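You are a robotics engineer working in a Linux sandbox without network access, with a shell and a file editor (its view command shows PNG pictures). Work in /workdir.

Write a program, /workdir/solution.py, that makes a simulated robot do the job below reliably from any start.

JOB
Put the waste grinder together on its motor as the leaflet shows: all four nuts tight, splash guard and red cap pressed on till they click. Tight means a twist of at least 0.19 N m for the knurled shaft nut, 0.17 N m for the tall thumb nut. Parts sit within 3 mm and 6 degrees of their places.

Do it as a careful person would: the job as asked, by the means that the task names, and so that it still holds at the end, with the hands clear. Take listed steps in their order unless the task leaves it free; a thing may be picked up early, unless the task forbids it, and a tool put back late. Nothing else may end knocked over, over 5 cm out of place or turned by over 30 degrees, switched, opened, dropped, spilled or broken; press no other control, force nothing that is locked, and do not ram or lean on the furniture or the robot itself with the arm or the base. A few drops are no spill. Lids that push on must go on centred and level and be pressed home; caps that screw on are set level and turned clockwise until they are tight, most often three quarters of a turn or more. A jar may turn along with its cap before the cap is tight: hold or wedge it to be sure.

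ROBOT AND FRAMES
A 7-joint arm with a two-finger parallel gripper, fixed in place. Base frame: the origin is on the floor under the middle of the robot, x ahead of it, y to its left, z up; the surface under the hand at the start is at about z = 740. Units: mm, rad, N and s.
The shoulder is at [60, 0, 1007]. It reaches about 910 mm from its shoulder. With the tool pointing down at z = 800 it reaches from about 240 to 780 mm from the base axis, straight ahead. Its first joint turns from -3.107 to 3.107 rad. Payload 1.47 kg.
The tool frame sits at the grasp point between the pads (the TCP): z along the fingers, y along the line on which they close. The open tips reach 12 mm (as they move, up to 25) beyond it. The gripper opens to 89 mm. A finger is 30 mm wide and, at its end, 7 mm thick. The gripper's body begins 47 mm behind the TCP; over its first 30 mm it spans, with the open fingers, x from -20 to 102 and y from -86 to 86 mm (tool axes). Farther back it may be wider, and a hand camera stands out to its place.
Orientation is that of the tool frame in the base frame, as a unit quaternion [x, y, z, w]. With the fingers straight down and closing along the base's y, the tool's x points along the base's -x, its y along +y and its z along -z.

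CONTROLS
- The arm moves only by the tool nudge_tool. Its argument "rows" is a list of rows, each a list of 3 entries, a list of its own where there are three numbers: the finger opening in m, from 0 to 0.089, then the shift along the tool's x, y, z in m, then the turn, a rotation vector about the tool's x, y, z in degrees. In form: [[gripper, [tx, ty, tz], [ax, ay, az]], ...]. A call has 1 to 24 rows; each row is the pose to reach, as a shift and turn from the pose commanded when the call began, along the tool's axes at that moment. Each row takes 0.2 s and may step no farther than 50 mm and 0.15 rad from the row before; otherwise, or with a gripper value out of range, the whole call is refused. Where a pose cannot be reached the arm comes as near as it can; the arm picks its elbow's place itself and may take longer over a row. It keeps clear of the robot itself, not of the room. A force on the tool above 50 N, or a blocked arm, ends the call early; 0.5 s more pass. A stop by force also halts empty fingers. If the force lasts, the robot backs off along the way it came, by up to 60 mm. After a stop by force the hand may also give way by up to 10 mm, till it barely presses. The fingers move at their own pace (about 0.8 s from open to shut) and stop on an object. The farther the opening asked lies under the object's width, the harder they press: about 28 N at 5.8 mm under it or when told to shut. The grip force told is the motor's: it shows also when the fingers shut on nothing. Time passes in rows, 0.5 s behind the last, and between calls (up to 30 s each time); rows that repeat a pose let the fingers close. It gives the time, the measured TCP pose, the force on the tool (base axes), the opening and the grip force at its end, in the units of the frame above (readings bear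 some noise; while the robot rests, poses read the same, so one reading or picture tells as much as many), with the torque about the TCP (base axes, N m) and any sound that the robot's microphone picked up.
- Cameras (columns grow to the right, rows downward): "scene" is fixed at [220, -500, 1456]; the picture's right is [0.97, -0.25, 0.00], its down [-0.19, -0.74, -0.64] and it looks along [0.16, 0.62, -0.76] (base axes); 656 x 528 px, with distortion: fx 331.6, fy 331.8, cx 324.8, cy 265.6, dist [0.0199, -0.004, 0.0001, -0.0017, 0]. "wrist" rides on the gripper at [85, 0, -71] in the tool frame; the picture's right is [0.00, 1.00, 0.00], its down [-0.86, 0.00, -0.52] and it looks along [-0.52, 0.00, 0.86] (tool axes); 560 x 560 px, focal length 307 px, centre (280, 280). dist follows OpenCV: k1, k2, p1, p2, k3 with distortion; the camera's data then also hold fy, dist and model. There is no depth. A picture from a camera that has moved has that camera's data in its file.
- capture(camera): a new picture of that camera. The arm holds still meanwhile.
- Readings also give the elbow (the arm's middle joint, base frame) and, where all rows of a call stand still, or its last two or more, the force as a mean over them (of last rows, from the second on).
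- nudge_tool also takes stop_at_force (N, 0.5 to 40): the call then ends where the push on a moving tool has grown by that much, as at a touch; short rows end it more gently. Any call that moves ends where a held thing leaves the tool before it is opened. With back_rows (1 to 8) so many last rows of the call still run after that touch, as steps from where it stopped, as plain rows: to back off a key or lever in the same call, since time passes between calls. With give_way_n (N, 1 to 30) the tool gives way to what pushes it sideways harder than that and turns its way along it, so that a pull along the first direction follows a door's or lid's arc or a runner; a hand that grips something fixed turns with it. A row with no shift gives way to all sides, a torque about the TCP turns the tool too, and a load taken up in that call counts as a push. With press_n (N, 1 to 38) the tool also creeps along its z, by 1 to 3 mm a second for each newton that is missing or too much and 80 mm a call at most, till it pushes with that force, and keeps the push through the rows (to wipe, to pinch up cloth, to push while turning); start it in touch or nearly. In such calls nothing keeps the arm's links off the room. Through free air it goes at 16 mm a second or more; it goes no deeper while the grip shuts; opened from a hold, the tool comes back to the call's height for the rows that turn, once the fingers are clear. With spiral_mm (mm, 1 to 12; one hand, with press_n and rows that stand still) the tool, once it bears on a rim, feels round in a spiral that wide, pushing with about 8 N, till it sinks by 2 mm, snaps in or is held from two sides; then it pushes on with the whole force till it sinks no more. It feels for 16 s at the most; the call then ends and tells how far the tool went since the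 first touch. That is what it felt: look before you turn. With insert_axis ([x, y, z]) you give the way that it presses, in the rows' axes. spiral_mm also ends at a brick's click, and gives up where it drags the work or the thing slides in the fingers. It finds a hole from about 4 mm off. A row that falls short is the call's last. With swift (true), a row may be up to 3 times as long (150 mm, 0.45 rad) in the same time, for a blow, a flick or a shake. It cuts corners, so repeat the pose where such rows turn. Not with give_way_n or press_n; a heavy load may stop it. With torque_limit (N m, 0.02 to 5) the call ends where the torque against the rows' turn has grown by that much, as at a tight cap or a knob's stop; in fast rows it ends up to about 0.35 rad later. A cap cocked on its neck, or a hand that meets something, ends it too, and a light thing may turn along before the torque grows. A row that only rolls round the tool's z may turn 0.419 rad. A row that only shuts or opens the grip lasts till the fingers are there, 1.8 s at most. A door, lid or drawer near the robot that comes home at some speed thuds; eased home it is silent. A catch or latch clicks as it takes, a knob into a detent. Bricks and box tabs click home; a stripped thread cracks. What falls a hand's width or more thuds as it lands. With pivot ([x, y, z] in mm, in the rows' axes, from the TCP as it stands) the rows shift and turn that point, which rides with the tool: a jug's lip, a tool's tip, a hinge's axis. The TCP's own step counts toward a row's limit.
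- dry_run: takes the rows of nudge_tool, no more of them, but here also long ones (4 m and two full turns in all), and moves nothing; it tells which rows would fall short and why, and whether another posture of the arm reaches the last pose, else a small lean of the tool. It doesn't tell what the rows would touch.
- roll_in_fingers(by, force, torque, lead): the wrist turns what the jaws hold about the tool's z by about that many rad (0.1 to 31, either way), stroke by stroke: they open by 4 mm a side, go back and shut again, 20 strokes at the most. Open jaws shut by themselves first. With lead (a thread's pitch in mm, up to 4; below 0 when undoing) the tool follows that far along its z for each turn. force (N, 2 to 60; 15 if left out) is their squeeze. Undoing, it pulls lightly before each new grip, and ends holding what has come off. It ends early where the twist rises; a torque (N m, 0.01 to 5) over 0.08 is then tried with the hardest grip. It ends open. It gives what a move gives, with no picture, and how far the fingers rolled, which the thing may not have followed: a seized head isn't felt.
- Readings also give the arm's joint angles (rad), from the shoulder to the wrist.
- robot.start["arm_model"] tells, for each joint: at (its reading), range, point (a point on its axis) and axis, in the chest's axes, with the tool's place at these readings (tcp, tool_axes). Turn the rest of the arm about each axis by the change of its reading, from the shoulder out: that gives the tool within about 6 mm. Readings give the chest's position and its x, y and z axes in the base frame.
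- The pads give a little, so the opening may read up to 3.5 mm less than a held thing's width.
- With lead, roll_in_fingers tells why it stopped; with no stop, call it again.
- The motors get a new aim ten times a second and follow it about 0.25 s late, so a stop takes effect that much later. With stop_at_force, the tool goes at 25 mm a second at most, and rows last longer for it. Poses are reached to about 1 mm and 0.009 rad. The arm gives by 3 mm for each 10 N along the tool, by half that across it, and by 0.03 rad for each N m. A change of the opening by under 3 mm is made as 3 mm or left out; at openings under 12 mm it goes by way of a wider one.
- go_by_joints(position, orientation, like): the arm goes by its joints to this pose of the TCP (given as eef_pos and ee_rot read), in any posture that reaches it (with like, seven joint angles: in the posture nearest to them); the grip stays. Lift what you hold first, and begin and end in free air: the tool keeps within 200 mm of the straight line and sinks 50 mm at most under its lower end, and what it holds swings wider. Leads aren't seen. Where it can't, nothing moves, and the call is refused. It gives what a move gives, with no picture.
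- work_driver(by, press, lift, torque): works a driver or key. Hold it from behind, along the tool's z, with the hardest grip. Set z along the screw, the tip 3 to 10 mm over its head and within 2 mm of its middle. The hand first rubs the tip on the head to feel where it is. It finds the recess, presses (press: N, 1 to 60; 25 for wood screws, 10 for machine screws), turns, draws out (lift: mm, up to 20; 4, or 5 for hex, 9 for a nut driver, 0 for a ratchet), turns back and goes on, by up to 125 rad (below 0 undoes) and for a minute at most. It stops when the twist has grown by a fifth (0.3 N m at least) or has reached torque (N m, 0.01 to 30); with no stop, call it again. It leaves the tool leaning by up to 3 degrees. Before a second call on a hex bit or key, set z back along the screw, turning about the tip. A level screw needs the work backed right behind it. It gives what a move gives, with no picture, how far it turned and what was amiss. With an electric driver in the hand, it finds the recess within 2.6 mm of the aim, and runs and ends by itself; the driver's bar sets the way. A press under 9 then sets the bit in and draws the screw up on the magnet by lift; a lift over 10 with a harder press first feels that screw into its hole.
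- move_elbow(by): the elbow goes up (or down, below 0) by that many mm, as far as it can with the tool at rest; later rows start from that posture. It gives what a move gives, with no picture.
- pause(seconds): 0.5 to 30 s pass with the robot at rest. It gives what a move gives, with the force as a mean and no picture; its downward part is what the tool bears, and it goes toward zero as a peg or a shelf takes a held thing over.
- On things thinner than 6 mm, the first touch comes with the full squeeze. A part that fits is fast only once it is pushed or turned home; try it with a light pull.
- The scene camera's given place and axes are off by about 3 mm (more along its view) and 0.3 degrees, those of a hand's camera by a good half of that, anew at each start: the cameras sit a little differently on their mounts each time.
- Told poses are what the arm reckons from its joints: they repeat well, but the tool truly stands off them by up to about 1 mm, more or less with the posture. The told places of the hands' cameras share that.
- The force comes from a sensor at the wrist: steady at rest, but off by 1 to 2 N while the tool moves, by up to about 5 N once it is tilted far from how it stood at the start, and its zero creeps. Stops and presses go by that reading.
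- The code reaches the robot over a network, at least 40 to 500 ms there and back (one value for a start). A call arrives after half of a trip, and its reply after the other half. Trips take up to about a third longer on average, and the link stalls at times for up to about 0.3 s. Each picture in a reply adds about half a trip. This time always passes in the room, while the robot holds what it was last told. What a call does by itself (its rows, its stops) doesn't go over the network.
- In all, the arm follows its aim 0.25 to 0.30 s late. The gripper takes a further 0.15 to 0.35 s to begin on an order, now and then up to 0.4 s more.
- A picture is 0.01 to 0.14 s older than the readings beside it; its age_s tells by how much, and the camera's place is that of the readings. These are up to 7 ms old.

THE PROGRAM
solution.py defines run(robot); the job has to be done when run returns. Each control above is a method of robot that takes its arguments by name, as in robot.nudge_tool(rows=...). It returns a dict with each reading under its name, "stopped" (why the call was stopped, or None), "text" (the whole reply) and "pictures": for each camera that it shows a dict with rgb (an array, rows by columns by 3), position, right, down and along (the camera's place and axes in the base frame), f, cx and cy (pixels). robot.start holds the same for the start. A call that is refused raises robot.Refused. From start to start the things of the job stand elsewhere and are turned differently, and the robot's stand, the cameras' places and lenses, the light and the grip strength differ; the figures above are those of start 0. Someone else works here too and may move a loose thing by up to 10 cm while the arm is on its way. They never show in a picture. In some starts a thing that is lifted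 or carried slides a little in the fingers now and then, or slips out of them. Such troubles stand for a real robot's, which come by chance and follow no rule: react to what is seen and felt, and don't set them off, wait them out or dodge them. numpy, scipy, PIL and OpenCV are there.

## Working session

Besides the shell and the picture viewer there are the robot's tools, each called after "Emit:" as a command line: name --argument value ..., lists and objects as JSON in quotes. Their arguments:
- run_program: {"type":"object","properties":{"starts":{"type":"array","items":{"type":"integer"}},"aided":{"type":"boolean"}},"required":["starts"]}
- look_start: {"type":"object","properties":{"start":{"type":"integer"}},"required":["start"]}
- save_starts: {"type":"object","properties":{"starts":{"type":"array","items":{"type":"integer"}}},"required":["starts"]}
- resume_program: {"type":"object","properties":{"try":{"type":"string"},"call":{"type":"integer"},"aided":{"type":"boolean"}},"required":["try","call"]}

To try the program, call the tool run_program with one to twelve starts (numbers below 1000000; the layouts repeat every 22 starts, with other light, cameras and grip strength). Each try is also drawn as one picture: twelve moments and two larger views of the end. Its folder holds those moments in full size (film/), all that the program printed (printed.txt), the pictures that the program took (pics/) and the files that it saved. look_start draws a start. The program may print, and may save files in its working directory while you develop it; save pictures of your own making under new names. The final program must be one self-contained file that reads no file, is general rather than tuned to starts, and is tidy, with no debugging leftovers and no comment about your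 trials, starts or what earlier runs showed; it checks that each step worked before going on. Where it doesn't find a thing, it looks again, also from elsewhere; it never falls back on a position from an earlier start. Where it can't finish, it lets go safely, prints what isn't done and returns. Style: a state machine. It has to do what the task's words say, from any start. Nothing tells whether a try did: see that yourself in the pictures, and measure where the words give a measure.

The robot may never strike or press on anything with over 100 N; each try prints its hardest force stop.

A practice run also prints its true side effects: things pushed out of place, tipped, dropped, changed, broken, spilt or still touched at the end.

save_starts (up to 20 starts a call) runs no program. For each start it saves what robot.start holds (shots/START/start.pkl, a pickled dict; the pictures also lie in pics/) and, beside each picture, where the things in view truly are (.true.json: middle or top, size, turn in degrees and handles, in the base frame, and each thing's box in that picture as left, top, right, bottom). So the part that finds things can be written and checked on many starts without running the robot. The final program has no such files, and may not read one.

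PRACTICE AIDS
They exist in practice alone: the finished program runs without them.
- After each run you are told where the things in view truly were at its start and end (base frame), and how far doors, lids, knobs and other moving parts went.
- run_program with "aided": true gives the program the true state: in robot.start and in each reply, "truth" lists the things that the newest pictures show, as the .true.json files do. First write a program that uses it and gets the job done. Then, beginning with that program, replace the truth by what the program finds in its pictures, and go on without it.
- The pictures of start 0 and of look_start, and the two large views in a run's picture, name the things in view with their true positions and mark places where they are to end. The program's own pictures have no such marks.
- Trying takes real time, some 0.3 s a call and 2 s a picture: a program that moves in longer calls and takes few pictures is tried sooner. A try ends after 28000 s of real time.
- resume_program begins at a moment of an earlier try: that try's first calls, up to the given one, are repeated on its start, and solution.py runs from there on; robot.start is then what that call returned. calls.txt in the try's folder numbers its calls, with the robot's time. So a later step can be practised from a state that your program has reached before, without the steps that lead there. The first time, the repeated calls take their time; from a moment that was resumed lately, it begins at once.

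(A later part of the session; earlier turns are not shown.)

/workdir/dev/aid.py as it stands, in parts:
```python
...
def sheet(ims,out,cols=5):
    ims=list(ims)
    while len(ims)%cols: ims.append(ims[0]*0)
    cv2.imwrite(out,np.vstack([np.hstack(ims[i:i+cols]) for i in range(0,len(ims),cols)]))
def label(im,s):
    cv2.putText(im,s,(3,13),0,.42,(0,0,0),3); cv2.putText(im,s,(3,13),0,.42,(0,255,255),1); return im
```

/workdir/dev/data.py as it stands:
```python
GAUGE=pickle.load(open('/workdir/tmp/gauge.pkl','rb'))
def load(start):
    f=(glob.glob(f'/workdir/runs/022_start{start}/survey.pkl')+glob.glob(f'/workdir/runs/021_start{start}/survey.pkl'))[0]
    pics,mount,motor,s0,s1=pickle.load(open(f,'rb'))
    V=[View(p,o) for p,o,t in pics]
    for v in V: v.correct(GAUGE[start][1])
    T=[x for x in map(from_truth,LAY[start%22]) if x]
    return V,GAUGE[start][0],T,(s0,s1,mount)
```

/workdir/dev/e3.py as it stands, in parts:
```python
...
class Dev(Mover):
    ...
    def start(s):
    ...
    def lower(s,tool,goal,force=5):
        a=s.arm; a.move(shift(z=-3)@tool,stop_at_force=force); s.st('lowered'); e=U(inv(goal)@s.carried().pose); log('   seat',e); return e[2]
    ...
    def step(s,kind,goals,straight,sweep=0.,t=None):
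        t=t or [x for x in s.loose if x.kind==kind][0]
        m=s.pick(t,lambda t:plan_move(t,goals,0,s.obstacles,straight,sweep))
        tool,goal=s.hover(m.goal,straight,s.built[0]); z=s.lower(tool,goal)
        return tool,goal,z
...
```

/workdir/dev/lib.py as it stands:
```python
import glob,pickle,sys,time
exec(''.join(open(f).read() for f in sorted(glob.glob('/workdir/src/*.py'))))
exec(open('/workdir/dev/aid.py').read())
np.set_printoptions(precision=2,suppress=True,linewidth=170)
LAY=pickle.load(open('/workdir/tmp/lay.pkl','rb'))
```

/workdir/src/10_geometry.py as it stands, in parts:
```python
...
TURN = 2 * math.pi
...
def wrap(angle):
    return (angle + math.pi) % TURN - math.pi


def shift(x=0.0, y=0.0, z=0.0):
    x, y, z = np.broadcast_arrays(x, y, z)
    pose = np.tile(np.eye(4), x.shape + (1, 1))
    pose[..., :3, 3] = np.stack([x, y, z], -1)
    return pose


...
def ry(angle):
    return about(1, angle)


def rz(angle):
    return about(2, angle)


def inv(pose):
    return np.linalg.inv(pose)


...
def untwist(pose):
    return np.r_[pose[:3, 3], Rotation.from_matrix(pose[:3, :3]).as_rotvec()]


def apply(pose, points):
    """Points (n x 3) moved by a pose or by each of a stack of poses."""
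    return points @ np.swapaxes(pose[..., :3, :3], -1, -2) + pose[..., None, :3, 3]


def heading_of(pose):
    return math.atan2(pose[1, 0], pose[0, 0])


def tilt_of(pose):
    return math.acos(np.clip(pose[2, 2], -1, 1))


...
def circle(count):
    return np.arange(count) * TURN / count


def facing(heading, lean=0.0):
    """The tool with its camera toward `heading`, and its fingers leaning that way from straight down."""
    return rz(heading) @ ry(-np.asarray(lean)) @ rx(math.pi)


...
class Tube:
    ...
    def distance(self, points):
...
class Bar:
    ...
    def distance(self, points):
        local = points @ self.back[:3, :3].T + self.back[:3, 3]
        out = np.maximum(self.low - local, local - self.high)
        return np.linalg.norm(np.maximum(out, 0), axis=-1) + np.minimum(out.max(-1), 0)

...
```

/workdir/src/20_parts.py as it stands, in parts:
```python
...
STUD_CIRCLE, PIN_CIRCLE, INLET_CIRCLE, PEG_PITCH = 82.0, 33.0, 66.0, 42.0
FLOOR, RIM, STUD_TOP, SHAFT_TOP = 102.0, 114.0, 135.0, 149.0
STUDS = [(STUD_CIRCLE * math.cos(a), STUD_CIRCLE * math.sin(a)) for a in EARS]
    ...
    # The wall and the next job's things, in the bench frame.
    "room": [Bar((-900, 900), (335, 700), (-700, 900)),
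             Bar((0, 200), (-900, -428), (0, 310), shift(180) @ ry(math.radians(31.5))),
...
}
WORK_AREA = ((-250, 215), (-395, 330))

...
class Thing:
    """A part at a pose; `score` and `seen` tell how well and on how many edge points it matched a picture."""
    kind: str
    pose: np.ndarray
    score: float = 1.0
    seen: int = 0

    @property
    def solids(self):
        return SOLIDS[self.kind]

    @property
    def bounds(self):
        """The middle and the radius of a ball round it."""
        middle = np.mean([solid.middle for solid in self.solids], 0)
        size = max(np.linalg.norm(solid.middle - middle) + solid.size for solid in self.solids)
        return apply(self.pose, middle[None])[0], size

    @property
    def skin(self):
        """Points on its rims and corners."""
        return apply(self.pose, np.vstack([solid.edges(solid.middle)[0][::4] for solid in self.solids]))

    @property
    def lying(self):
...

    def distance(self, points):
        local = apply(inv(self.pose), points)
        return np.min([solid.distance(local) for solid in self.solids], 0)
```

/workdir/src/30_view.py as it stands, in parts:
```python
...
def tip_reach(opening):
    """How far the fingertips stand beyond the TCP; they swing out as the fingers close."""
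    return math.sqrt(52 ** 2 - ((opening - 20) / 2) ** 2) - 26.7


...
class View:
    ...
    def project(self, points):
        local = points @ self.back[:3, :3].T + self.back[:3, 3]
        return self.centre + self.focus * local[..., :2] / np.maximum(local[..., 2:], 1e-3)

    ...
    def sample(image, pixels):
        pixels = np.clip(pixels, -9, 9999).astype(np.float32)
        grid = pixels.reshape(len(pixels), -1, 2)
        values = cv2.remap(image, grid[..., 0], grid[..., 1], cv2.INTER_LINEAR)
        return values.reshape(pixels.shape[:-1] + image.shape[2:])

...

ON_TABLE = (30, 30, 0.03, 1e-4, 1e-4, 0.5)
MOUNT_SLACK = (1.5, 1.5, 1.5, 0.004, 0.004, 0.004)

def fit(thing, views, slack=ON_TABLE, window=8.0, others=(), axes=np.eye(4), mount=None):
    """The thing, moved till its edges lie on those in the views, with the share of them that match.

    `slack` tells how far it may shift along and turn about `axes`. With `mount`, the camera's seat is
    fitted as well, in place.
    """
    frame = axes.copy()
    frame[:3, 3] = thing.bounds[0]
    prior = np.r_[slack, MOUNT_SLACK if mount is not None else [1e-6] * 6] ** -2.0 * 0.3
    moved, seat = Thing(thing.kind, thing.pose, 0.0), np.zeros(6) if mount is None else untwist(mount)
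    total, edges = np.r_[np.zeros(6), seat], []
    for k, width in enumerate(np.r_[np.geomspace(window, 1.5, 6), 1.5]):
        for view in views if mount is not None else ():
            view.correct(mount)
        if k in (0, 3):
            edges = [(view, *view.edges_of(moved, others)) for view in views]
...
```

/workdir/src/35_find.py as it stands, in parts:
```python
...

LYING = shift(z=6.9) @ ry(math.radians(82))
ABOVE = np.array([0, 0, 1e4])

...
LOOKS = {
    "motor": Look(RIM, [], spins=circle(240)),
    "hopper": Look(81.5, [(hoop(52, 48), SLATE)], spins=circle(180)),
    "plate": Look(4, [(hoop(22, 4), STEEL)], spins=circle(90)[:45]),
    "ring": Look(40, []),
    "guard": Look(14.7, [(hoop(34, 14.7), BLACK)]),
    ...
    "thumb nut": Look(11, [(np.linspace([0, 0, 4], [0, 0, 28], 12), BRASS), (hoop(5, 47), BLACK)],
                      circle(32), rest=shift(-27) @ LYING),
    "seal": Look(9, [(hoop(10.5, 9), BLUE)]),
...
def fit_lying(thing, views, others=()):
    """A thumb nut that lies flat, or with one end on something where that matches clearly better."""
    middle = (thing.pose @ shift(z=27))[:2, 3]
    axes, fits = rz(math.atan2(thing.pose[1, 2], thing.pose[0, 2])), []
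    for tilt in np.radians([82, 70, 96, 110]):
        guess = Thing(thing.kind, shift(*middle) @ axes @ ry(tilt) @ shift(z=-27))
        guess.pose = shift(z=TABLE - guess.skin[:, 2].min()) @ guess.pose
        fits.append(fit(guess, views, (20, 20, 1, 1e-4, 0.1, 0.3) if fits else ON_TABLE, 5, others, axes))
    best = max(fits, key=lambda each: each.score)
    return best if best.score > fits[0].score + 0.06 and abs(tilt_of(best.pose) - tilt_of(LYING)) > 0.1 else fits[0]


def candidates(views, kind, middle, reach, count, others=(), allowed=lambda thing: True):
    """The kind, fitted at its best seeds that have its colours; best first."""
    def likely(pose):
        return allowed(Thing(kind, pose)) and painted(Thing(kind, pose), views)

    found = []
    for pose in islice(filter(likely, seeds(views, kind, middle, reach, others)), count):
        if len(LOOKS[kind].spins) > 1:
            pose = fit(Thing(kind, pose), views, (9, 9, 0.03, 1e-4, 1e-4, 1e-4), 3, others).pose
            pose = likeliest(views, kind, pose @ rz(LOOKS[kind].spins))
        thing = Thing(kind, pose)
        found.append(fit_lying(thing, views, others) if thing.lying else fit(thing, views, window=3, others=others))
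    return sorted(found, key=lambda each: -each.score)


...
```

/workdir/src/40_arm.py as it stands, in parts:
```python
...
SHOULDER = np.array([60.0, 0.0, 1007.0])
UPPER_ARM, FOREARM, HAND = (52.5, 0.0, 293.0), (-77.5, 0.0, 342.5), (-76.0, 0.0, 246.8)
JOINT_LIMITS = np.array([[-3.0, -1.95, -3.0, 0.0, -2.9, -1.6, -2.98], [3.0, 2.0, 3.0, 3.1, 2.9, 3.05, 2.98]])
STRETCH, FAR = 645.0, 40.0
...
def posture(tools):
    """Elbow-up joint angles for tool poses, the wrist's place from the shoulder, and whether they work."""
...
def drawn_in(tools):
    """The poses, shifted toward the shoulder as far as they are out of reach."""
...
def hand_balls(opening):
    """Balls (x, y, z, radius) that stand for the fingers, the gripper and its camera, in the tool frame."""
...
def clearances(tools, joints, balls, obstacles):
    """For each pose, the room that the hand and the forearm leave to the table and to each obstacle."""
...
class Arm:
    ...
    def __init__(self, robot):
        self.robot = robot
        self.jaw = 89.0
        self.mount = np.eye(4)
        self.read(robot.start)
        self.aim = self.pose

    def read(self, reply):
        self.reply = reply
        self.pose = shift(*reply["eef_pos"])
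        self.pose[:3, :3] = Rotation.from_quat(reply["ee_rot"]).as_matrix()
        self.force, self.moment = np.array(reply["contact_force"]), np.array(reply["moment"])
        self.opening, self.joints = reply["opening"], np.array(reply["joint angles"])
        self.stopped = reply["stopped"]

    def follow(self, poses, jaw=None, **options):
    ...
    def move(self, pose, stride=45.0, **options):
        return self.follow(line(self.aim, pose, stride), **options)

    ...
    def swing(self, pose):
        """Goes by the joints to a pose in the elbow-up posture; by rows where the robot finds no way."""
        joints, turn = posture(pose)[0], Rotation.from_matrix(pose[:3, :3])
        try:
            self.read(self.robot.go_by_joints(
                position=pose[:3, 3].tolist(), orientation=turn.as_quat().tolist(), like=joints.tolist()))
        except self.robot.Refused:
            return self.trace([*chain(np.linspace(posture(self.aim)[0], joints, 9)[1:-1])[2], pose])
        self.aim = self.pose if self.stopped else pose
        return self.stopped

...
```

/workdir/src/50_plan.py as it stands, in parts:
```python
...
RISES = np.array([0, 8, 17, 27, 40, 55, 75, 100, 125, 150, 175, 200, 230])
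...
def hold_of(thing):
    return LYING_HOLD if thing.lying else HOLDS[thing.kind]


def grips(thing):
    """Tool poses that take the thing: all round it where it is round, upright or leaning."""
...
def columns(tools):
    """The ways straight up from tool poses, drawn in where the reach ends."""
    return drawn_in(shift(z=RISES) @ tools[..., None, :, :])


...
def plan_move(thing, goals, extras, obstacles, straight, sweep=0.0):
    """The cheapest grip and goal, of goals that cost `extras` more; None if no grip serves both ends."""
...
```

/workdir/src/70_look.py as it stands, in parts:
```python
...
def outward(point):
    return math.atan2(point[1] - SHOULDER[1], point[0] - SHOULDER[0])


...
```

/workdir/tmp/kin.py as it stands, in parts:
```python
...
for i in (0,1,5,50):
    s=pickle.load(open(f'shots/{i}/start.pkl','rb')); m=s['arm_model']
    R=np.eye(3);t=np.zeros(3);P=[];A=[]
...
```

```bash
cd /workdir && cat > tmp/t15.py <<'E'
exec(open('/workdir/dev/lib.py').read())
for s in map(int,sys.argv[1:]):
    W=pickle.load(open(f'tmp/world{s}.pkl','rb')); B=W[0].pose
    T=[x for x in map(from_truth,LAY[s%22]) if x and x.kind not in('thumb nut','motor','holder')]+[w for w in W if w.kind in('thumb nut','holder') and w.score>.4]
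    obs=T+[W[0],W[1],Thing('easel',W[1].pose),Thing('room',B)]; out=[]; t0=time.time()
    any_=rz(circle(24))
    plate=B@shift(z=121)@rz(TURN/4)
    steps=[('seal',B@shift(z=102)@any_,55),('spacer',B@shift(z=111)@any_,45),('plate',plate@rz(circle(2)),35),('lug',(plate@shift(33,0,4))[None],22),('lug',(plate@rz(math.pi)@shift(33,0,4))[None],22),('shaft nut',B@shift(z=137.5)@any_,20),('ring',B@shift(z=102)@any_,50),('hopper',(B@shift(z=114))[None],42)]
    steps+=[('thumb nut',B@shift(x,y,121)@any_,22) for x,y in STUDS]+[('guard',B@shift(z=188)@any_,20),('cap',B@shift(-66,0,173.7)@any_,22)]
    loose=[t for t in T if t.kind not in('holder')]; H=[t for t in T if t.kind=='holder'][0]
    def d(tool): return '%d'%round(math.degrees(math.asin(tool[2,0])))
    def f(m): return '--' if not m else '%s/%.0f'%(d(m.tool),m.cost)
    for k,g,st in steps:
        t=([x for x in loose if x.kind==k]+[None])[0]
        if not t: continue
        loose.remove(t); obs.remove(t); pre=''
        if k=='thumb nut':
            m=plan_move(t,np.concatenate([H.pose@shift(x,0,8.5)@any_ for x in(-42,0,42)]),0,obs,20)
            pre='['+f(m)+']'; t=Thing(k,m.goal if m else H.pose@shift(0,0,8.5))
        m=plan_move(t,g,0,obs,st,.4*('nut' in k))
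        if not m or m.cost>6 or pre or abs(m.tool[2,0])>.2: out.append(k[:3]+pre+':'+f(m))
        obs.append(Thing(k,g[0]))
    print(s%22,' '.join(out),'%.0fs'%(time.time()-t0))
E
export OMP_NUM_THREADS=1 OPENBLAS_NUM_THREADS=1; python tmp/t15.py $(seq 22 32) > tmp/o1 & python tmp/t15.py $(seq 33 42) > tmp/o2; wait; cat tmp/o1 tmp/o2
```

```text
0 lug:0/7 lug:0/7 thu[23/8]:0/2 thu[23/8]:0/3 thu[23/8]:0/3 13s
1 spa:-- lug:0/7 lug:0/7 rin:23/10 thu[23/8]:16/4 thu[--]:0/3 thu[--]:0/3 8s
2 lug:0/7 lug:0/7 thu[38/8]:0/2 thu[23/8]:0/3 thu[38/8]:0/3 11s
3 lug:0/8 lug:0/8 thu[23/8]:0/2 thu[23/8]:0/3 10s
4 lug:-23/18 lug:0/7 thu[23/8]:0/2 thu[--]:0/3 thu[--]:0/3 10s
5 lug:0/7 lug:0/8 sha:16/6 rin:38/12 thu[23/8]:16/4 thu[--]:0/3 thu[-23/11]:0/3 7s
6 sea:8/7 spa:0/6 lug:0/7 lug:0/7 thu[--]:0/2 thu[-30/8]:0/3 thu[38/16]:0/3 11s
7 lug:0/10 lug:0/8 hop:16/5 thu[30/8]:0/2 thu[-23/8]:0/3 thu[23/8]:0/3 cap:-16/7 10s
8 lug:0/7 lug:0/7 thu[23/9]:0/2 thu[23/9]:0/3 thu[--]:0/3 11s
9 spa:8/7 lug:0/7 lug:0/7 thu[--]:0/2 thu[--]:0/3 thu[--]:0/3 cap:-8/6 9s
10 spa:-8/6 lug:0/8 lug:0/7 thu[--]:0/2 thu[-23/11]:0/3 thu[--]:0/3 gua:-8/7 10s
11 spa:8/7 lug:0/8 lug:0/8 rin:0/7 hop:38/9 thu[--]:16/4 thu[23/8]:0/3 thu[23/8]:0/3 9s
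12 lug:0/7 lug:0/7 thu[--]:0/2 thu[--]:0/3 thu[38/8]:0/3 11s
13 spa:-8/6 lug:0/8 lug:0/8 thu[--]:0/2 thu[--]:0/2 thu[--]:0/3 11s
14 lug:8/9 lug:0/7 sha:-16/6 thu[--]:0/2 thu[--]:0/3 thu[23/8]:0/3 cap:-23/8 10s
15 lug:-8/14 lug:-- thu[--]:0/2 thu[--]:0/3 thu[--]:0/3 cap:-23/11 10s
16 sea:-8/7 lug:0/9 lug:0/7 hop:16/5 thu[--]:0/3 thu[--]:0/3 thu[-30/8]:0/3 cap:-16/7 9s
17 lug:0/7 lug:8/9 rin:0/6 thu[38/10]:0/2 thu[23/7]:0/3 thu[23/8]:0/3 10s
18 spa:-- lug:-16/9 lug:0/7 thu[--]:0/2 thu[23/8]:0/3 thu[23/8]:0/3 10s
19 sea:-8/7 spa:16/10 lug:0/7 lug:0/7 thu[23/8]:0/2 thu[23/9]:0/3 thu[--]:0/3 11s
20 lug:-8/9 lug:-- thu[23/8]:0/2 thu[--]:0/3 thu[--]:0/3 10s
```

```bash
cd /workdir && cat > tmp/t16.py <<'E'
exec(open('/workdir/dev/lib.py').read())
LEANS=np.radians([0,8,-8,16,-16,23,-23,30,-30,38,-38,45,52])
for s,k,i in((23,'spacer',0),(40,'spacer',0),(37,'lug',1),(42,'lug',1),(31,'spacer',0)):
    W=pickle.load(open(f'tmp/world{s}.pkl','rb')); B=W[0].pose
    T=[x for x in map(from_truth,LAY[s%22]) if x and x.kind not in('thumb nut','motor','holder')]+[w for w in W if w.kind in('thumb nut','holder') and w.score>.4]
    obs=T+[W[0],W[1],Thing('easel',W[1].pose),Thing('room',B)]
    t=[x for x in T if x.kind==k][i]; h=hold_of(t); G=grips(t); names=['table','column']+[o.kind for o in obs]
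    print(s%22,k,apply(inv(B),t.pose[None,:3,3]).round(),'r',np.hypot(*(t.pose[:3,3]-SHOULDER)[:2]).round(),'leaf',untwist(inv(B)@W[1].pose)[[0,1,5]],'sh',apply(inv(B),SHOULDER[None]).round(),'yaw',heading_of(inv(B)@t.pose))
    j,w,g=posture(G); g&=posture(shift(z=15)@G)[2]; G=G[g]
    ways=columns(G); wj,_,re=posture(ways); R=clearances(ways,wj,hand_balls(h.width+h.gap),obs)
    r=R.min(1)
    for n in np.argsort(-r[:,2:].min(1))[:4]:
        o=np.argsort(r[n])[:3]
        print('   head %d lean %d'%(math.degrees(heading_of(inv(B)@G[n]@ry(0))),math.degrees(math.asin(G[n,2,0]))),re[n].all(),[(names[q],round(r[n,q],1),int(RISES[R[n,:,q].argmin()])) for q in o])
E
python tmp/t16.py | sed 's/np.float64//g'
```

```text
1 spacer [[159.  33.   0.]] r 820.0 leaf [215.8   79.87  -0.09] sh [[-651.  -93.  267.]] yaw -0.5751580005180436
   head 150 lean -38 True [('motor', (-8.0), 40), ('table', (2.6), 0), ('spacer', (8.1), 0)]
   head -29 lean 38 True [('motor', (-8.0), 40), ('table', (2.6), 0), ('spacer', (8.1), 0)]
   head -29 lean 44 True [('motor', (-8.3), 8), ('table', (2.5), 0), ('spacer', (8.0), 0)]
   head -29 lean 52 True [('motor', (-10.5), 17), ('table', (2.5), 0), ('spacer', (8.0), 0)]
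18 spacer [[-181.  308.    0.]] r 612.0 leaf [214.22 -46.11  -0.03] sh [[-434. -250.  267.]] yaw -1.955677138718416
   head 104 lean 52 True [('room', (1.9), 0), ('table', (2.5), 0), ('spacer', (8.0), 0)]
   head 104 lean 44 True [('room', (0.2), 0), ('table', (2.5), 0), ('spacer', (8.0), 0)]
   head -75 lean -38 True [('room', (-1.3), 0), ('guard', (-0.2), 0), ('table', (2.6), 0)]
   head -75 lean -29 True [('room', (-2.3), 0), ('table', (2.7), 0), ('spacer', (8.2), 0)]
15 lug [[-114.    1.   -0.]] r 438.0 leaf [214.56 -67.06  -0.03] sh [[-550.   43.  267.]] yaw 2.896546405843045
   head -14 lean 0 True [('motor', (-18.7), 0), ('table', (2.2), 0), ('lug', (7.0), 0)]
   head -14 lean -8 True [('motor', (-30.3), 0), ('table', (2.2), 0), ('lug', (7.0), 0)]
   head -14 lean -16 True [('motor', (-43.8), 0), ('table', (2.2), 0), ('lug', (7.0), 0)]
   head -14 lean -38 True [('motor', (-53.2), 27), ('table', (2.2), 0), ('lug', (7.1), 0)]
20 lug [[-106.   -2.   -0.]] r 446.0 leaf [204.11  45.98   0.11] sh [[-550.  -45.  267.]] yaw -1.5847771477100785
   head 89 lean 52 True [('motor', (1.1), 40), ('table', (2.1), 0), ('lug', (7.0), 0)]
   head -90 lean 52 True [('motor', (-2.5), 40), ('table', (2.1), 0), ('lug', (7.0), 0)]
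   head 89 lean 44 True [('motor', (-2.6), 27), ('table', (2.1), 0), ('lug', (7.0), 0)]
   head -90 lean 44 True [('motor', (-5.8), 27), ('table', (2.1), 0), ('lug', (7.0), 0)]
9 spacer [[183.  27.   0.]] r 753.0 leaf [233.36 -75.29  -0.02] sh [[-551. -142.  267.]] yaw 0.6114508400468699
   head 60 lean 23 True [('table', (2.7), 0), ('spacer', (8.2), 0), ('motor', (15.7), 0)]
   head -119 lean -23 True [('table', (2.7), 0), ('spacer', (8.2), 0), ('motor', (15.7), 0)]
   head 135 lean -23 True [('table', (2.7), 0), ('spacer', (8.2), 0), ('shaft nut', (19.2), 0)]
   head -44 lean 23 True [('table', (2.7), 0), ('spacer', (8.2), 0), ('shaft nut', (19.2), 0)]
```

```bash
cd /workdir && cat > tmp/t17.py <<'E'
exec(open('/workdir/dev/lib.py').read().replace("exec(''.join(open(f).read()","exec(''.join(open(f).read().replace('hold_of(thing), circle(24)','hold_of(thing), circle(120)')"))
d=pickle.load(open('shots/0/start.pkl','rb')); print([j['range'] for j in d['arm_model']['joints']] if 'joints' in d['arm_model'] else d['arm_model'])
LEANS=np.radians(np.arange(0,62,4))
for s,k,i in((23,'spacer',0),(40,'spacer',0)):
    W=pickle.load(open(f'tmp/world{s}.pkl','rb')); B=W[0].pose
    T=[x for x in map(from_truth,LAY[s%22]) if x and x.kind not in('thumb nut','motor','holder')]+[w for w in W if w.kind in('thumb nut','holder') and w.score>.4]
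    obs=T+[W[0],W[1],Thing('easel',W[1].pose),Thing('room',B)]
    t=[x for x in T if x.kind==k][i]; h=hold_of(t); G=grips(t); names=['table','column']+[o.kind for o in obs]
    j,w,g=posture(G); G=G[g]; j=j[g]; w=w[g]
    balls=hand_balls(h.width+h.gap)
    r=clearances(G,j,balls,obs)
    for n in np.argsort(-r[:,2:].min(1)-.1*r[:,-4]-.1*r[:,-1])[:8]:
        o=np.argsort(r[n])[:3]; ob=obs[[q for q in o if q>1][0]-2]
        b=(ob.distance(apply(G[n],balls[:,:3]))-balls[:,3]).argmin()
        ways=columns(G[n]); wj,_,re=posture(ways); R=clearances(ways,wj,balls,[ob])[:,2]
        print('   head %d lean %d'%(math.degrees(heading_of(inv(B)@G[n]@ry(0))),math.degrees(math.asin(G[n,2,0]))),'str %d q5 %.1f'%(np.linalg.norm(w[n]),j[n,4]),[(names[q],round(r[n,q],1)) for q in o],balls[b],R[:8].round())
E
python tmp/t17.py | sed 's/np.float64//g' | cut -c1-260
```

```text
{'at': [-1.83207, -1.23953, 0.72641, 2.0457, 0.79936, 2.07083, 2.04867], 'range': [[-3.05433, 3.05433], [-2.02458, 2.05949], [-3.05433, 3.05433], [-0.05236, 3.15905], [-3.05433, 3.05433], [-1.65806, 3.10669], [-3.05433, 3.05433]], 'point': [[60.0, 0.0, 0.0], [
   head -38 lean 48 str 644 q5 -1.0 [('table', (2.5)), ('motor', (3.3)), ('spacer', (8.0))] [ -14.   33. -118.   24.] [ 3.  7.  6.  2. -0.  2. 10. 18.]
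   head -35 lean 44 str 642 q5 -0.9 [('motor', (1.6)), ('table', (2.6)), ('spacer', (8.0))] [ -14.   33. -118.   24.] [ 2.  2. -0. -3. -2. -2.  7. 18.]
   head -29 lean 36 str 644 q5 -0.6 [('motor', (-2.0)), ('table', (2.6)), ('spacer', (8.1))] [ -14.   33. -118.   24.] [-2. -2. -2. -8. -8. -2.  6. 21.]
   head -35 lean 48 str 639 q5 -1.0 [('motor', (1.0)), ('table', (2.5)), ('spacer', (8.0))] [ -14.   33. -118.   24.] [ 1.  1.  1. -1. -2. -1.  7. 16.]
   head -32 lean 39 str 642 q5 -0.8 [('motor', (-1.5)), ('table', (2.6)), ('spacer', (8.0))] [ -14.   33. -118.   24.] [-2. -1. -4. -5. -4. -4.  5. 19.]
   head 57 lean 52 str 642 q5 1.1 [('motor', (-6.7)), ('table', (2.5)), ('spacer', (8.0))] [  6. -33. -90.  24.] [ -7. -14. -19. -18. -18. -14. -13.   7.]
   head -26 lean 36 str 640 q5 -0.6 [('motor', (-5.0)), ('table', (2.6)), ('spacer', (8.1))] [ -14.   33. -118.   24.] [-5. -5. -4. -9. -9. -1.  6. 21.]
   head 54 lean 52 str 637 q5 1.1 [('motor', (-8.5)), ('table', (2.5)), ('spacer', (8.0))] [  14.  -33. -118.   24.] [ -8. -15. -22. -21. -19. -14. -10.   8.]
   head 98 lean 48 str 456 q5 1.8 [('table', (2.5)), ('room', (3.2)), ('spacer', (8.0))] [15.   26.   24.52  0.  ] [3. 3. 3. 3. 3. 3. 3. 3.]
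   head 101 lean 52 str 454 q5 1.9 [('table', (2.5)), ('room', (3.0)), ('spacer', (8.0))] [15.   26.   24.52  0.  ] [3. 3. 3. 3. 3. 3. 3. 3.]
   head 104 lean 56 str 454 q5 1.9 [('table', (2.4)), ('room', (3.0)), ('spacer', (8.0))] [15.   26.   24.52  0.  ] [3. 3. 3. 3. 3. 3. 3. 3.]
   head 107 lean 59 str 456 q5 1.8 [('table', (2.4)), ('room', (3.0)), ('spacer', (8.1))] [15.   26.   24.52  0.  ] [3. 3. 3. 3. 3. 3. 3. 3.]
   head 101 lean 48 str 458 q5 1.8 [('room', (2.0)), ('table', (2.5)), ('spacer', (8.0))] [15.   26.   24.52  0.  ] [2. 2. 2. 2. 2. 2. 2. 2.]
   head 107 lean 56 str 458 q5 1.8 [('room', (2.0)), ('table', (2.4)), ('spacer', (8.0))] [15.   26.   24.52  0.  ] [2. 2. 2. 2. 2. 2. 2. 2.]
   head 104 lean 52 str 457 q5 1.8 [('room', (1.9)), ('table', (2.5)), ('spacer', (8.0))] [15.   26.   24.52  0.  ] [2. 2. 2. 2. 2. 2. 2. 2.]
   head 107 lean 52 str 461 q5 1.7 [('room', (0.9)), ('table', (2.5)), ('spacer', (8.0))] [15.   26.   24.52  0.  ] [1. 1. 1. 1. 1. 1. 1. 1.]
```

```bash
cd /workdir && cat > tmp/t18.py <<'E'
exec(open('/workdir/dev/lib.py').read()); exec(open('/workdir/dev/data.py').read())
ims=[]
for s in (32,40,27,37):
    V,M,T,x=load(s)
    for z,v in((0,V[7]),(-740,V[7])):
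        y,x=np.meshgrid(np.arange(480,230,-.7),np.arange(-100 if z==0 else -350,-350 if z==0 else -600,-.7))
        W=apply(M,np.stack([x,y,0*x+z],-1).reshape(-1,3)).reshape(x.shape+(3,))
        im=v.sample(v.rgb,v.project(W))[...,::-1].copy(); im=(255*(im/im.max())**.6).astype(np.uint8)
        for k in (300,335,370,405): im[(np.abs(y-k)<.4)&(x%16<3)]=(0,255,0) if k!=335 else (0,0,255)
        ims.append(label(im,f'{s} z{z}'))
sheet(ims,'tmp/a.png',4)
E
python tmp/t18.py
```

```text
(no output)
```

View /workdir/tmp/a.png

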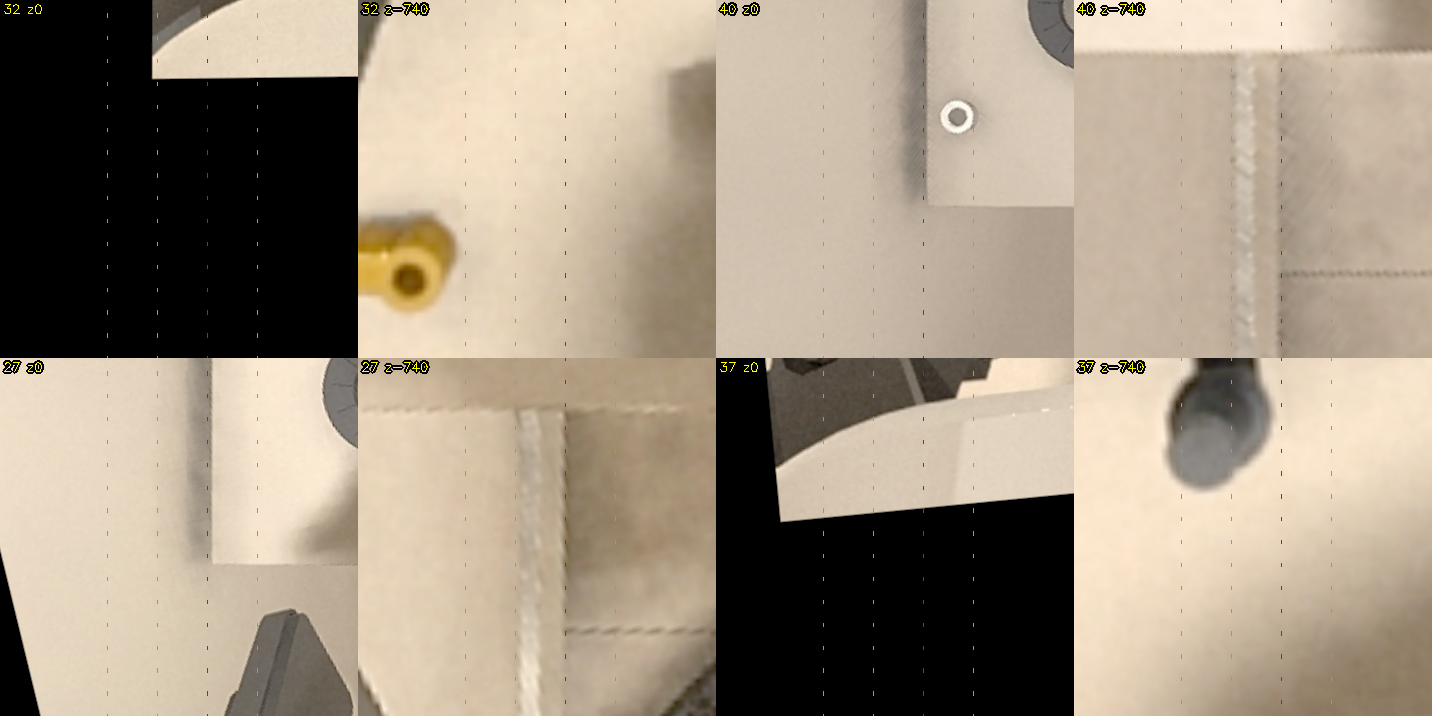

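```bash
cd /workdir
python - <<'E'
p='/workdir/src/20_parts.py'; s=open(p).read()
s=s.replace('(335, 700)','(347, 700)')
s=s.replace('WORK_AREA = ((-250, 215), (-395, 330))','''STOCK = {"hopper": 1, "plate": 1, "ring": 1, "guard": 1, "holder": 1, "thumb nut": 3,
         "seal": 1, "cap": 1, "shaft nut": 1, "spacer": 1, "lug": 2}
PEGS = shift(np.array([-PEG_PITCH, 0, PEG_PITCH]), 0, 8.5)
LYING = shift(-27, 0, 6.9) @ ry(math.radians(82))''')
s=s.replace('''    def distance(self, points):
        local = apply(inv(self.pose), points)''','''    @property
    def leaning(self):
        return self.lying and abs(tilt_of(self.pose) - tilt_of(LYING)) > 0.1

    @property
    def heading(self):
        return math.atan2(self.pose[1, 2], self.pose[0, 2]) if self.lying else heading_of(self.pose)

    def distance(self, points):
        local = apply(inv(self.pose), points)''')
open(p,'w').write(s)

p='/workdir/src/35_find.py'; s=open(p).read()
s=s.replace('LYING = shift(z=6.9) @ ry(math.radians(82))\n','').replace('rest=shift(-27) @ LYING','rest=LYING')
s=s.replace('axes, fits = rz(math.atan2(thing.pose[1, 2], thing.pose[0, 2])), []','axes, fits = rz(thing.heading), []')
s=s.replace('and abs(tilt_of(best.pose) - tilt_of(LYING)) > 0.1 else','and best.leaning else')
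s=s.replace('''def candidates(''','''def refit(thing, views, others=(), window=5):
    """The thing, fitted anew on what it rests on."""
    if thing.lying:
        return fit_lying(thing, views, others)
    turns = circle(4) if thing.kind == "lug" else [0]
    return max((fit(Thing(thing.kind, thing.pose @ rz(turn)), views, window=window, others=others) for turn in turns),
               key=lambda each: each.score)


def candidates(''')
s=s.replace('''        thing = Thing(kind, pose)
        found.append(fit_lying(thing, views, others) if thing.lying else fit(thing, views, window=3, others=others))
''','''        found.append(refit(Thing(kind, pose), views, others, 3))
''')
open(p,'w').write(s)

p='/workdir/src/30_view.py'; s=open(p).read()
s=s.replace('''    frame = axes.copy()
''','''    if thing.kind in ROUND and not thing.lying and axes is LEVEL:
        slack = (*slack[:5], 1e-4)
    frame = axes.copy()
''').replace('axes=np.eye(4), mount=None','axes=LEVEL, mount=None').replace('ON_TABLE = ','LEVEL = np.eye(4)\nON_TABLE = ')
open(p,'w').write(s)
p='/workdir/src/20_parts.py'; s=open(p).read()
s=s.replace('PEGS = ','ROUND = ("seal", "spacer", "shaft nut", "ring", "thumb nut", "guard", "cap")\nPEGS = ')
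open(p,'w').write(s)

p='/workdir/src/40_arm.py'; s=open(p).read()
s=s.replace('-1.6, -2.98], [3.0, 2.0, 3.0, 3.1, 2.9, 3.05, 2.98]','-1.6, -3.15], [3.0, 2.0, 3.0, 3.1, 2.9, 3.05, 3.15]')
s=s.replace('''        self.mount = np.eye(4)
''','''        self.mount = np.eye(4)
        self.clicks = 0
''').replace('''        self.stopped = reply["stopped"]
''','''        self.squeeze, self.stopped = reply["grasp_force"], reply["stopped"]
        self.clicks += any(sound in str(reply.get("heard")) for sound in ("snap", "click"))
''').replace('''        self.reply = reply
''','').replace('np.linspace(posture(self.aim)[0], joints, 9)','np.linspace(self.joints, joints, 9)')
open(p,'w').write(s)
E
cat > src/50_plan.py <<'E'


# ---------------------------------------------------------------- planning grips

@dataclass
class Hold:
    """How a kind is gripped: the pads meet it at `level`, `aside` from its axis, and reach `bite` lower.

    The fingers come down `gap` wider than its `width`, then go to the opening `shut`.
    """
    width: float
    level: float
    bite: float
    gap: float = 16.0
    aside: float = 0.0
    shut: float = 0.0


HOLDS = {
    "seal": Hold(30, 5.5, 3.5, shut=28), "spacer": Hold(22, 6, 4), "plate": Hold(26, 11.5, 5, 12),
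    "lug": Hold(16, 6.5, 4.5, 14), "shaft nut": Hold(25.6, 10, 6), "ring": Hold(5, 33, 7, 17, 54.5),
    "hopper": Hold(79, 75, 6.5, 10), "thumb nut": Hold(25, 48, 5), "guard": Hold(29, 9, 6, 14, 30.5),
    "cap": Hold(22, 12, 6.5),
}
LYING_HOLD = Hold(25, 46.8, 9.5)
LUG_BY_ENDS = Hold(24.6, 6.5, 4.5, 14, 4.3)
GUARD_PRESS = Hold(70, 14.7, 0.01, 0)
LEANS = np.radians([0, 8, -8, 16, -16, 23, -23, 30, -30, 38])
STEEP_LEANS = np.r_[LEANS, np.radians([-38, 45, -45, 52, 58])]
RISES = np.array([0, 8, 17, 27, 40, 55, 75, 100, 125, 150, 175, 200, 230])
RELEASE_GAP = 10.0


def ways_to_hold(thing, count):
    """Each hold for the thing, with the headings and side steps at which it applies."""
    hold = LYING_HOLD if thing.lying else HOLDS[thing.kind]
    if thing.kind == "lug":
        across = thing.heading + TURN / 4
        return [(hold, thing.heading + circle(2), [0]),
                (LUG_BY_ENDS, [across], [-LUG_BY_ENDS.aside]), (LUG_BY_ENDS, [across + math.pi], [LUG_BY_ENDS.aside])]
    headings = thing.heading + circle(2 if thing.lying else count)
    return [(hold, headings, {hold.aside, -hold.aside})]


def grips(thing, hold, headings, asides, leans):
    """Tool poses that take the thing, upright or leaning on a corner of the pads."""
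    heading, lean, aside = (each.ravel() for each in np.meshgrid(headings, leans, list(asides)))
    slope, side = np.tan(np.abs(lean)) + 1e-9, np.where(lean < 0, -1, 1)
    behind = (np.minimum(30 * np.cos(lean), hold.bite / slope) - hold.bite * slope) / 2
    corner = shift(*(thing.pose @ shift(z=hold.level))[:3, 3]) @ rz(heading) @ shift(-side * behind, aside, -hold.bite)
    return corner @ facing(0, lean) @ shift(15 * side, 0, -tip_reach(hold.width))


def turned(tools, centre, angle):
    """The tool poses, turned clockwise about the plumb line through `centre`."""
    foot = shift(*np.moveaxis(centre, -1, 0))
    return foot @ rz(-np.asarray(angle)) @ inv(foot) @ tools


def effort(tools, opening, obstacles, straight, sweep=0.0):
    """The cost of coming down to each tool pose: infinite where the arm can't, more where it leans or is cramped.

    The last `straight` mm must be plumb, and there must be room to turn by `sweep` either way.
    """
    shape, tools = tools.shape[:-2], tools.reshape(-1, 4, 4)
    _, first, back = np.unique(np.round(tools[:, :3] * [20, 20, 20, 1]).reshape(-1, 12) + 0.0, True, True, axis=0)
    tools = tools[first]
    cost = np.full(len(tools), np.inf)
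    joints, wrist, good = posture(tools)
    good &= posture(shift(z=straight) @ tools)[2] & (tools[:, 2, 2] < -0.1)
    if good.any():
        chosen = tools[good]
        ways = drawn_in(shift(z=RISES) @ chosen[:, None])
        for angle in (sweep, -sweep) if sweep else ():
            ways = np.concatenate([ways, turned(chosen, (chosen @ shift(z=20))[:, :3, 3], angle)[:, None]], 1)
        way_joints, _, reached = posture(ways)
        rooms = clearances(ways, way_joints, hand_balls(opening), obstacles).min(1)
        sound = reached.all(1) & (np.abs(way_joints - joints[good, None]).max((1, 2)) < 1.5) & (rooms.min(1) > 1)
        cost[good] = np.where(sound, (8 * np.exp(-np.maximum(rooms[:, 1:], 0) / 4)).sum(1), np.inf)
    lean = np.arccos(np.clip(-tools[:, 2, 2], -1, 1))
    stretch = np.exp((np.minimum(np.linalg.norm(wrist, axis=-1), 700) - STRETCH) / 12)
    roll = np.abs(joints[:, 6])
    cost += 4 * lean + stretch + 0.3 * joints[:, 4] ** 2 + 0.1 * roll ** 2 + 6 * (roll > 2.98)
    return cost[back.ravel()].reshape(shape)


# ---------------------------------------------------------------- the leaflet

@dataclass
class Step:
    """A kind's seats in the frame of what it goes `on`; it comes down plumb from `drop` mm above them.

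    It first bears `proud` mm over its seat, and is left to rest, screwed to a `twist` (N m) or pressed till it clicks.
    """
    kind: str
    on: str
    seats: np.ndarray
    drop: float
    proud: float = 0.0
    twist: float = 0.0
    clicks: bool = False


ANY_TURN = rz(circle(24))
LEAFLET = [
    Step("seal", "motor", shift(z=FLOOR) @ ANY_TURN, 55),
    Step("spacer", "motor", shift(z=111) @ ANY_TURN, 45),
    Step("plate", "motor", shift(z=121) @ rz(TURN / 4 + circle(2)), 35),
    *[Step("lug", "plate", rz([side]) @ shift(PIN_CIRCLE, 0, 4), 22) for side in circle(2)],
    Step("shaft nut", "motor", shift(z=137.5) @ ANY_TURN, 22, 8.5, twist=0.19),
    Step("ring", "motor", shift(z=FLOOR) @ ANY_TURN, 55),
    Step("hopper", "motor", shift(z=[RIM]), 48),
    *[Step("thumb nut", "motor", shift(x, y, 119.5) @ ANY_TURN, 27, 7.5, twist=0.17) for x, y in STUDS],
    Step("guard", "hopper", shift(z=73.6) @ ANY_TURN, 20, 1.0, clicks=True),
    Step("cap", "hopper", shift(0, -INLET_CIRCLE, 59.7) @ ANY_TURN, 22, 1.3, clicks=True),
]
STAND_UP = Step("thumb nut", "holder", (PEGS[:, None] @ ANY_TURN).reshape(-1, 4, 4), 24)


@dataclass
class Move:
    """A part's way from where it is to a goal."""
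    thing: Thing
    step: Step
    hold: Hold
    tool: np.ndarray
    goal: np.ndarray
    cost: float


def cheapest(moves):
    return min(filter(None, moves), key=lambda move: move.cost, default=None)


def plan_move(thing, step, goals, obstacles, extras=0.0):
    """The cheapest grip and goal, of goals that cost `extras` more; None if no grip serves both ends."""
    moves, aside = [], step.on == "table"
    for hold, headings, asides in ways_to_hold(thing, 48 if aside else 24):
        tools = grips(thing, hold, headings, asides, STEEP_LEANS if aside else LEANS)
        taking = effort(tools, hold.width + hold.gap, obstacles + [thing], 15) + 3 * (hold is LUG_BY_ENDS)
        best = [k for k in np.argsort(taking)[:40 if aside else None] if np.isfinite(taking[k])]
        if best:
            ends = goals[None] @ inv(thing.pose) @ tools[best, None]
            putting = effort(ends, min(hold.width + RELEASE_GAP, 89), obstacles, step.drop, 0.4 * bool(step.twist))
            costs = taking[best, None] + putting + extras
            grip, goal = np.unravel_index(costs.argmin(), costs.shape)
            moves.append(Move(thing, step, hold, tools[best[grip]], goals[goal], costs[grip, goal]))
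    return cheapest(move for move in moves if np.isfinite(move.cost))


def free_places(thing, bench, obstacles, heading):
    """Roomy places on the table within easy reach, in all turns, and how far each is turned from `heading`."""
    size = thing.bounds[1]
    spots = bench @ shift(*(each.ravel() for each in np.meshgrid(np.arange(size - 225, 130, 15), np.arange(-320, 260, 15))))
    points = spots[:, :3, 3]
    room = np.min([other.distance(points + [0, 0, 6]) for other in obstacles], 0) - size
    merit = (np.minimum(room, 40) + 0.3 * np.minimum(np.linalg.norm(points - bench[:3, 3], axis=1), 190)
             - 0.08 * np.abs(np.linalg.norm((points - SHOULDER)[:, :2], axis=1) - 480))
    chosen = [k for k in np.argsort(-merit) if room[k] > 8][:24:6]
    turns = circle(24)
    goals = shift(*points[chosen].T)[:, None] @ rz(heading + turns) @ LOOKS[thing.kind].rest
    askew = np.abs(wrap(turns)) * (thing.lying or thing.kind not in ROUND)
    return goals.reshape(-1, 4, 4), (4 * askew - 0.1 * merit[chosen, None]).ravel()
E
cat > tmp/t15.py <<'E'
exec(open('/workdir/dev/lib.py').read())
for s in map(int,sys.argv[1:]):
    W=pickle.load(open(f'tmp/world{s}.pkl','rb')); B=W[0].pose
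    T=[x for x in map(from_truth,LAY[s%22]) if x and x.kind not in('thumb nut','motor','holder')]+[w for w in W if w.kind in('thumb nut','holder') and w.score>.4]
    room=[W[1],Thing('easel',W[1].pose),Thing('room',B)]; built=[W[0]]; out=[]; t0=time.time()
    def f(m): return '%s%d/%.0f'%(m.step.on[0].upper()+'e'*(m.hold is LUG_BY_ENDS),round(math.degrees(math.asin(m.tool[2,0]))),m.cost)
    def base(st): return [b for b in built+T if b.kind==st.on][0].pose
    for st in LEAFLET:
        o=[]
        for k in range(5):
            things=[t for t in T if t.kind==st.kind]
            if not things: o.append('none'); break
            def obs(t): return [x for x in T if x is not t]+built+room
            def park(t):
                g,e=free_places(t,B,obs(t),outward(t.pose[:3,3])+math.pi if t.lying else heading_of(base(st)@st.seats[0]))
                return plan_move(t,Step(t.kind,'table',g,20),g,obs(t),e)
            m=cheapest(plan_move(t,st,base(st)@st.seats,obs(t)) for t in things if not t.lying) or cheapest(plan_move(t,STAND_UP,base(STAND_UP)@STAND_UP.seats,obs(t)) for t in things if t.lying) or cheapest(map(park,things))
            if not m: o.append('--'); T.remove(things[0]); built.append(Thing(st.kind,base(st)@st.seats[0])); break
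            o.append(f(m)); m.thing.pose=m.goal
            if m.step is st: T.remove(m.thing); built.append(m.thing); break
        if len(o)>1 or not m or m.cost>9 or abs(m.tool[2,0])>.2: out.append(st.kind[:3]+':'+','.join(o).replace(',M0/3','').replace(',M0/2',''))
    print(s%22,' '.join(out),'%.0fs'%(time.time()-t0))
E
export OMP_NUM_THREADS=1 OPENBLAS_NUM_THREADS=1; python tmp/t15.py $(seq 22 32) > tmp/o1 & python tmp/t15.py $(seq 33 42) > tmp/o2; wait; cat tmp/o1 tmp/o2
```

```text
0 thu:H23/8 thu:H23/8 thu:H23/8 18s
1 spa:-- rin:M23/10 thu:H23/8,M16/4 thu:H-16/8 thu:-- 9s
2 thu:H23/8 thu:H38/8 thu:H38/8 17s
3 thu:H23/8 thu:H-8/8 14s
4 lug:P-23/18 thu:H23/8 thu:H0/15 thu:T38/8,H-8/8 14s
5 sha:M16/6 rin:M38/12 thu:H23/8,M16/4 thu:H0/9 thu:H-23/11 11s
6 thu:H-30/8 thu:H0/9 thu:H38/16 14s
7 lug:P0/10 hop:M16/5 thu:H30/8 thu:H23/8 thu:H-23/8 cap:H-16/7 17s
8 thu:H0/8 thu:H0/8 thu:T0/-8,H-8/9 19s
9 thu:H0/8 thu:H0/8 thu:H0/12 cap:H-16/6 13s
10 thu:H0/8 thu:H0/9 thu:-- cap:H-16/6 13s
11 hop:M38/9 thu:H23/8,M16/4 thu:H23/8 thu:H0/12 11s
12 thu:H38/8 thu:H0/11 thu:T0/-8,H23/7 16s
13 thu:H0/9 thu:H0/14 thu:T-8/-7,H-8/15 15s
14 thu:H23/8 thu:H0/8 thu:T0/-7,H-8/9 cap:H-16/7 16s
15 lug:P-8/14 lug:Te38/4,P8/9 thu:H-8/8 thu:T52/11,H23/7 thu:-- cap:H-23/8 13s
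16 hop:M16/5 thu:H-23/8 thu:H0/9 thu:T-8/-0,H-8/8 cap:H-16/7 12s
17 lug:P8/9 thu:H23/7 thu:H23/8 thu:H38/10 15s
18 spa:M-23/10 lug:P-16/9 thu:H23/8 thu:H23/8 thu:-- 14s
19 spa:M8/10 thu:H23/8 thu:H23/9 thu:-- 13s
20 lug:T58/11,P0/7 thu:H23/8 thu:H0/9 thu:H-8/15 15s
```

```bash
cd /workdir && cat > tmp/t16.py <<'E'
exec(open('/workdir/dev/lib.py').read())
for s,k in((23,'spacer'),(23,'thumb nut'),(32,'thumb nut'),(37,'thumb nut'),(40,'thumb nut'),(41,'thumb nut')):
    W=pickle.load(open(f'tmp/world{s}.pkl','rb')); B=W[0].pose
    T=[x for x in map(from_truth,LAY[s%22]) if x and x.kind not in('thumb nut','motor','holder') and (k=='spacer' or x.kind in('guard','cap'))]+[w for w in W if w.kind in('thumb nut','holder') and w.score>.4]
    obs=T+[W[0],W[1],Thing('easel',W[1].pose),Thing('room',B)]+[Thing('hopper',B@shift(z=114))]*(k!='spacer'); names=['table','column']+[o.kind for o in obs]
    for t in [x for x in T if x.kind==k]:
        h,hd,a=ways_to_hold(t,48)[0]; G=grips(t,h,hd,a,STEEP_LEANS); e=effort(G,h.width+h.gap,obs,15)
        if np.isfinite(e).sum()>2: continue
        print(s%22,k,apply(inv(B),t.pose[None,:3,3]).round(),'r',np.hypot(*(t.pose[:3,3]-SHOULDER)[:2]).round(),'az %d'%math.degrees(outward(t.pose[:3,3])-heading_of(B)),'yaw %d'%math.degrees(t.heading-heading_of(B)),np.isfinite(e).sum())
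        j,w,g=posture(G); G=G[g]; s15=posture(shift(z=15)@G)[2]
        ways=drawn_in(shift(z=RISES)@G[:,None]); wj,_,re=posture(ways); R=clearances(ways,wj,hand_balls(h.width+h.gap),obs)
        r=R.min(1)
        for n in np.argsort(-r[:,1:].min(1))[:3]:
            o=np.argsort(r[n])[:3]
            print('   head %d lean %d'%(math.degrees(heading_of(inv(B)@G[n]@ry(0))),math.degrees(math.asin(G[n,2,0]))),re[n].all(),s15[n],[(names[q],round(r[n,q],1),int(RISES[R[n,:,q].argmin()])) for q in o])
E
python tmp/t16.py | sed 's/np.float64//g'
```

```text
1 spacer [[159.  33.   0.]] r 820.0 az 8 yaw -32 0
   head -40 lean 52 True True [('motor', (0.2), 0), ('table', (2.5), 0), ('spacer', (8.0), 0)]
   head -40 lean 58 True True [('motor', (-3.0), 0), ('table', (2.4), 0), ('hopper', (3.7), 0)]
   head -32 lean 52 True True [('motor', (-4.9), 17), ('table', (2.5), 0), ('spacer', (8.0), 0)]
1 thumb nut [[  44. -362.    7.]] r 745.0 az -21 yaw -172 0
   head 7 lean 0 True True [('room', (-8.1), 0), ('table', (5.0), 0), ('thumb nut', (8.0), 0)]
   head -172 lean 0 True True [('room', (-8.1), 0), ('table', (5.0), 0), ('thumb nut', (8.0), 0)]
   head 7 lean 8 True True [('room', (-8.6), 0), ('table', (4.9), 0), ('thumb nut', (8.0), 8)]
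10 thumb nut [[-161.  -39.    7.]] r 344.0 az -7 yaw 8 0
   head -171 lean 0 True True [('hopper', (-14.9), 8), ('table', (4.9), 0), ('motor', (6.4), 0)]
   head -171 lean 8 True True [('hopper', (-24.9), 8), ('motor', (-2.1), 0), ('table', (4.9), 0)]
   head -171 lean 16 True True [('hopper', (-36.0), 8), ('motor', (-6.1), 0), ('table', (4.9), 0)]
15 thumb nut [[-153. -223.   16.]] r 478.0 az -33 yaw 169 1
   head 169 lean 58 True True [('holder', (1.2), 0), ('table', (2.5), 0), ('thumb nut', (8.0), 8)]
   head 169 lean 38 True True [('holder', (0.6), 0), ('table', (2.8), 0), ('thumb nut', (8.0), 8)]
   head -10 lean -38 True True [('holder', (0.6), 0), ('table', (2.8), 0), ('thumb nut', (8.0), 8)]
18 thumb nut [[-104.   -1.    7.]] r 413.0 az 37 yaw -121 0
   head -121 lean 0 True True [('hopper', (-0.5), 27), ('table', (4.9), 0), ('thumb nut', (8.0), 0)]
   head 58 lean 0 True True [('hopper', (-1.8), 40), ('motor', (1.8), 0), ('table', (4.9), 0)]
   head 58 lean -8 True True [('hopper', (-2.7), 0), ('motor', (1.2), 8), ('table', (4.9), 0)]
19 thumb nut [[ -11. -126.    7.]] r 538.0 az -13 yaw 172 0
   head 172 lean -8 True True [('motor', (-3.9), 55), ('hopper', (-1.8), 55), ('table', (4.9), 0)]
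   head -7 lean 8 True True [('motor', (-3.9), 55), ('hopper', (-1.8), 55), ('table', (4.9), 0)]
   head 172 lean 0 True True [('motor', (-13.6), 0), ('hopper', (-12.3), 0), ('table', (4.9), 0)]
```

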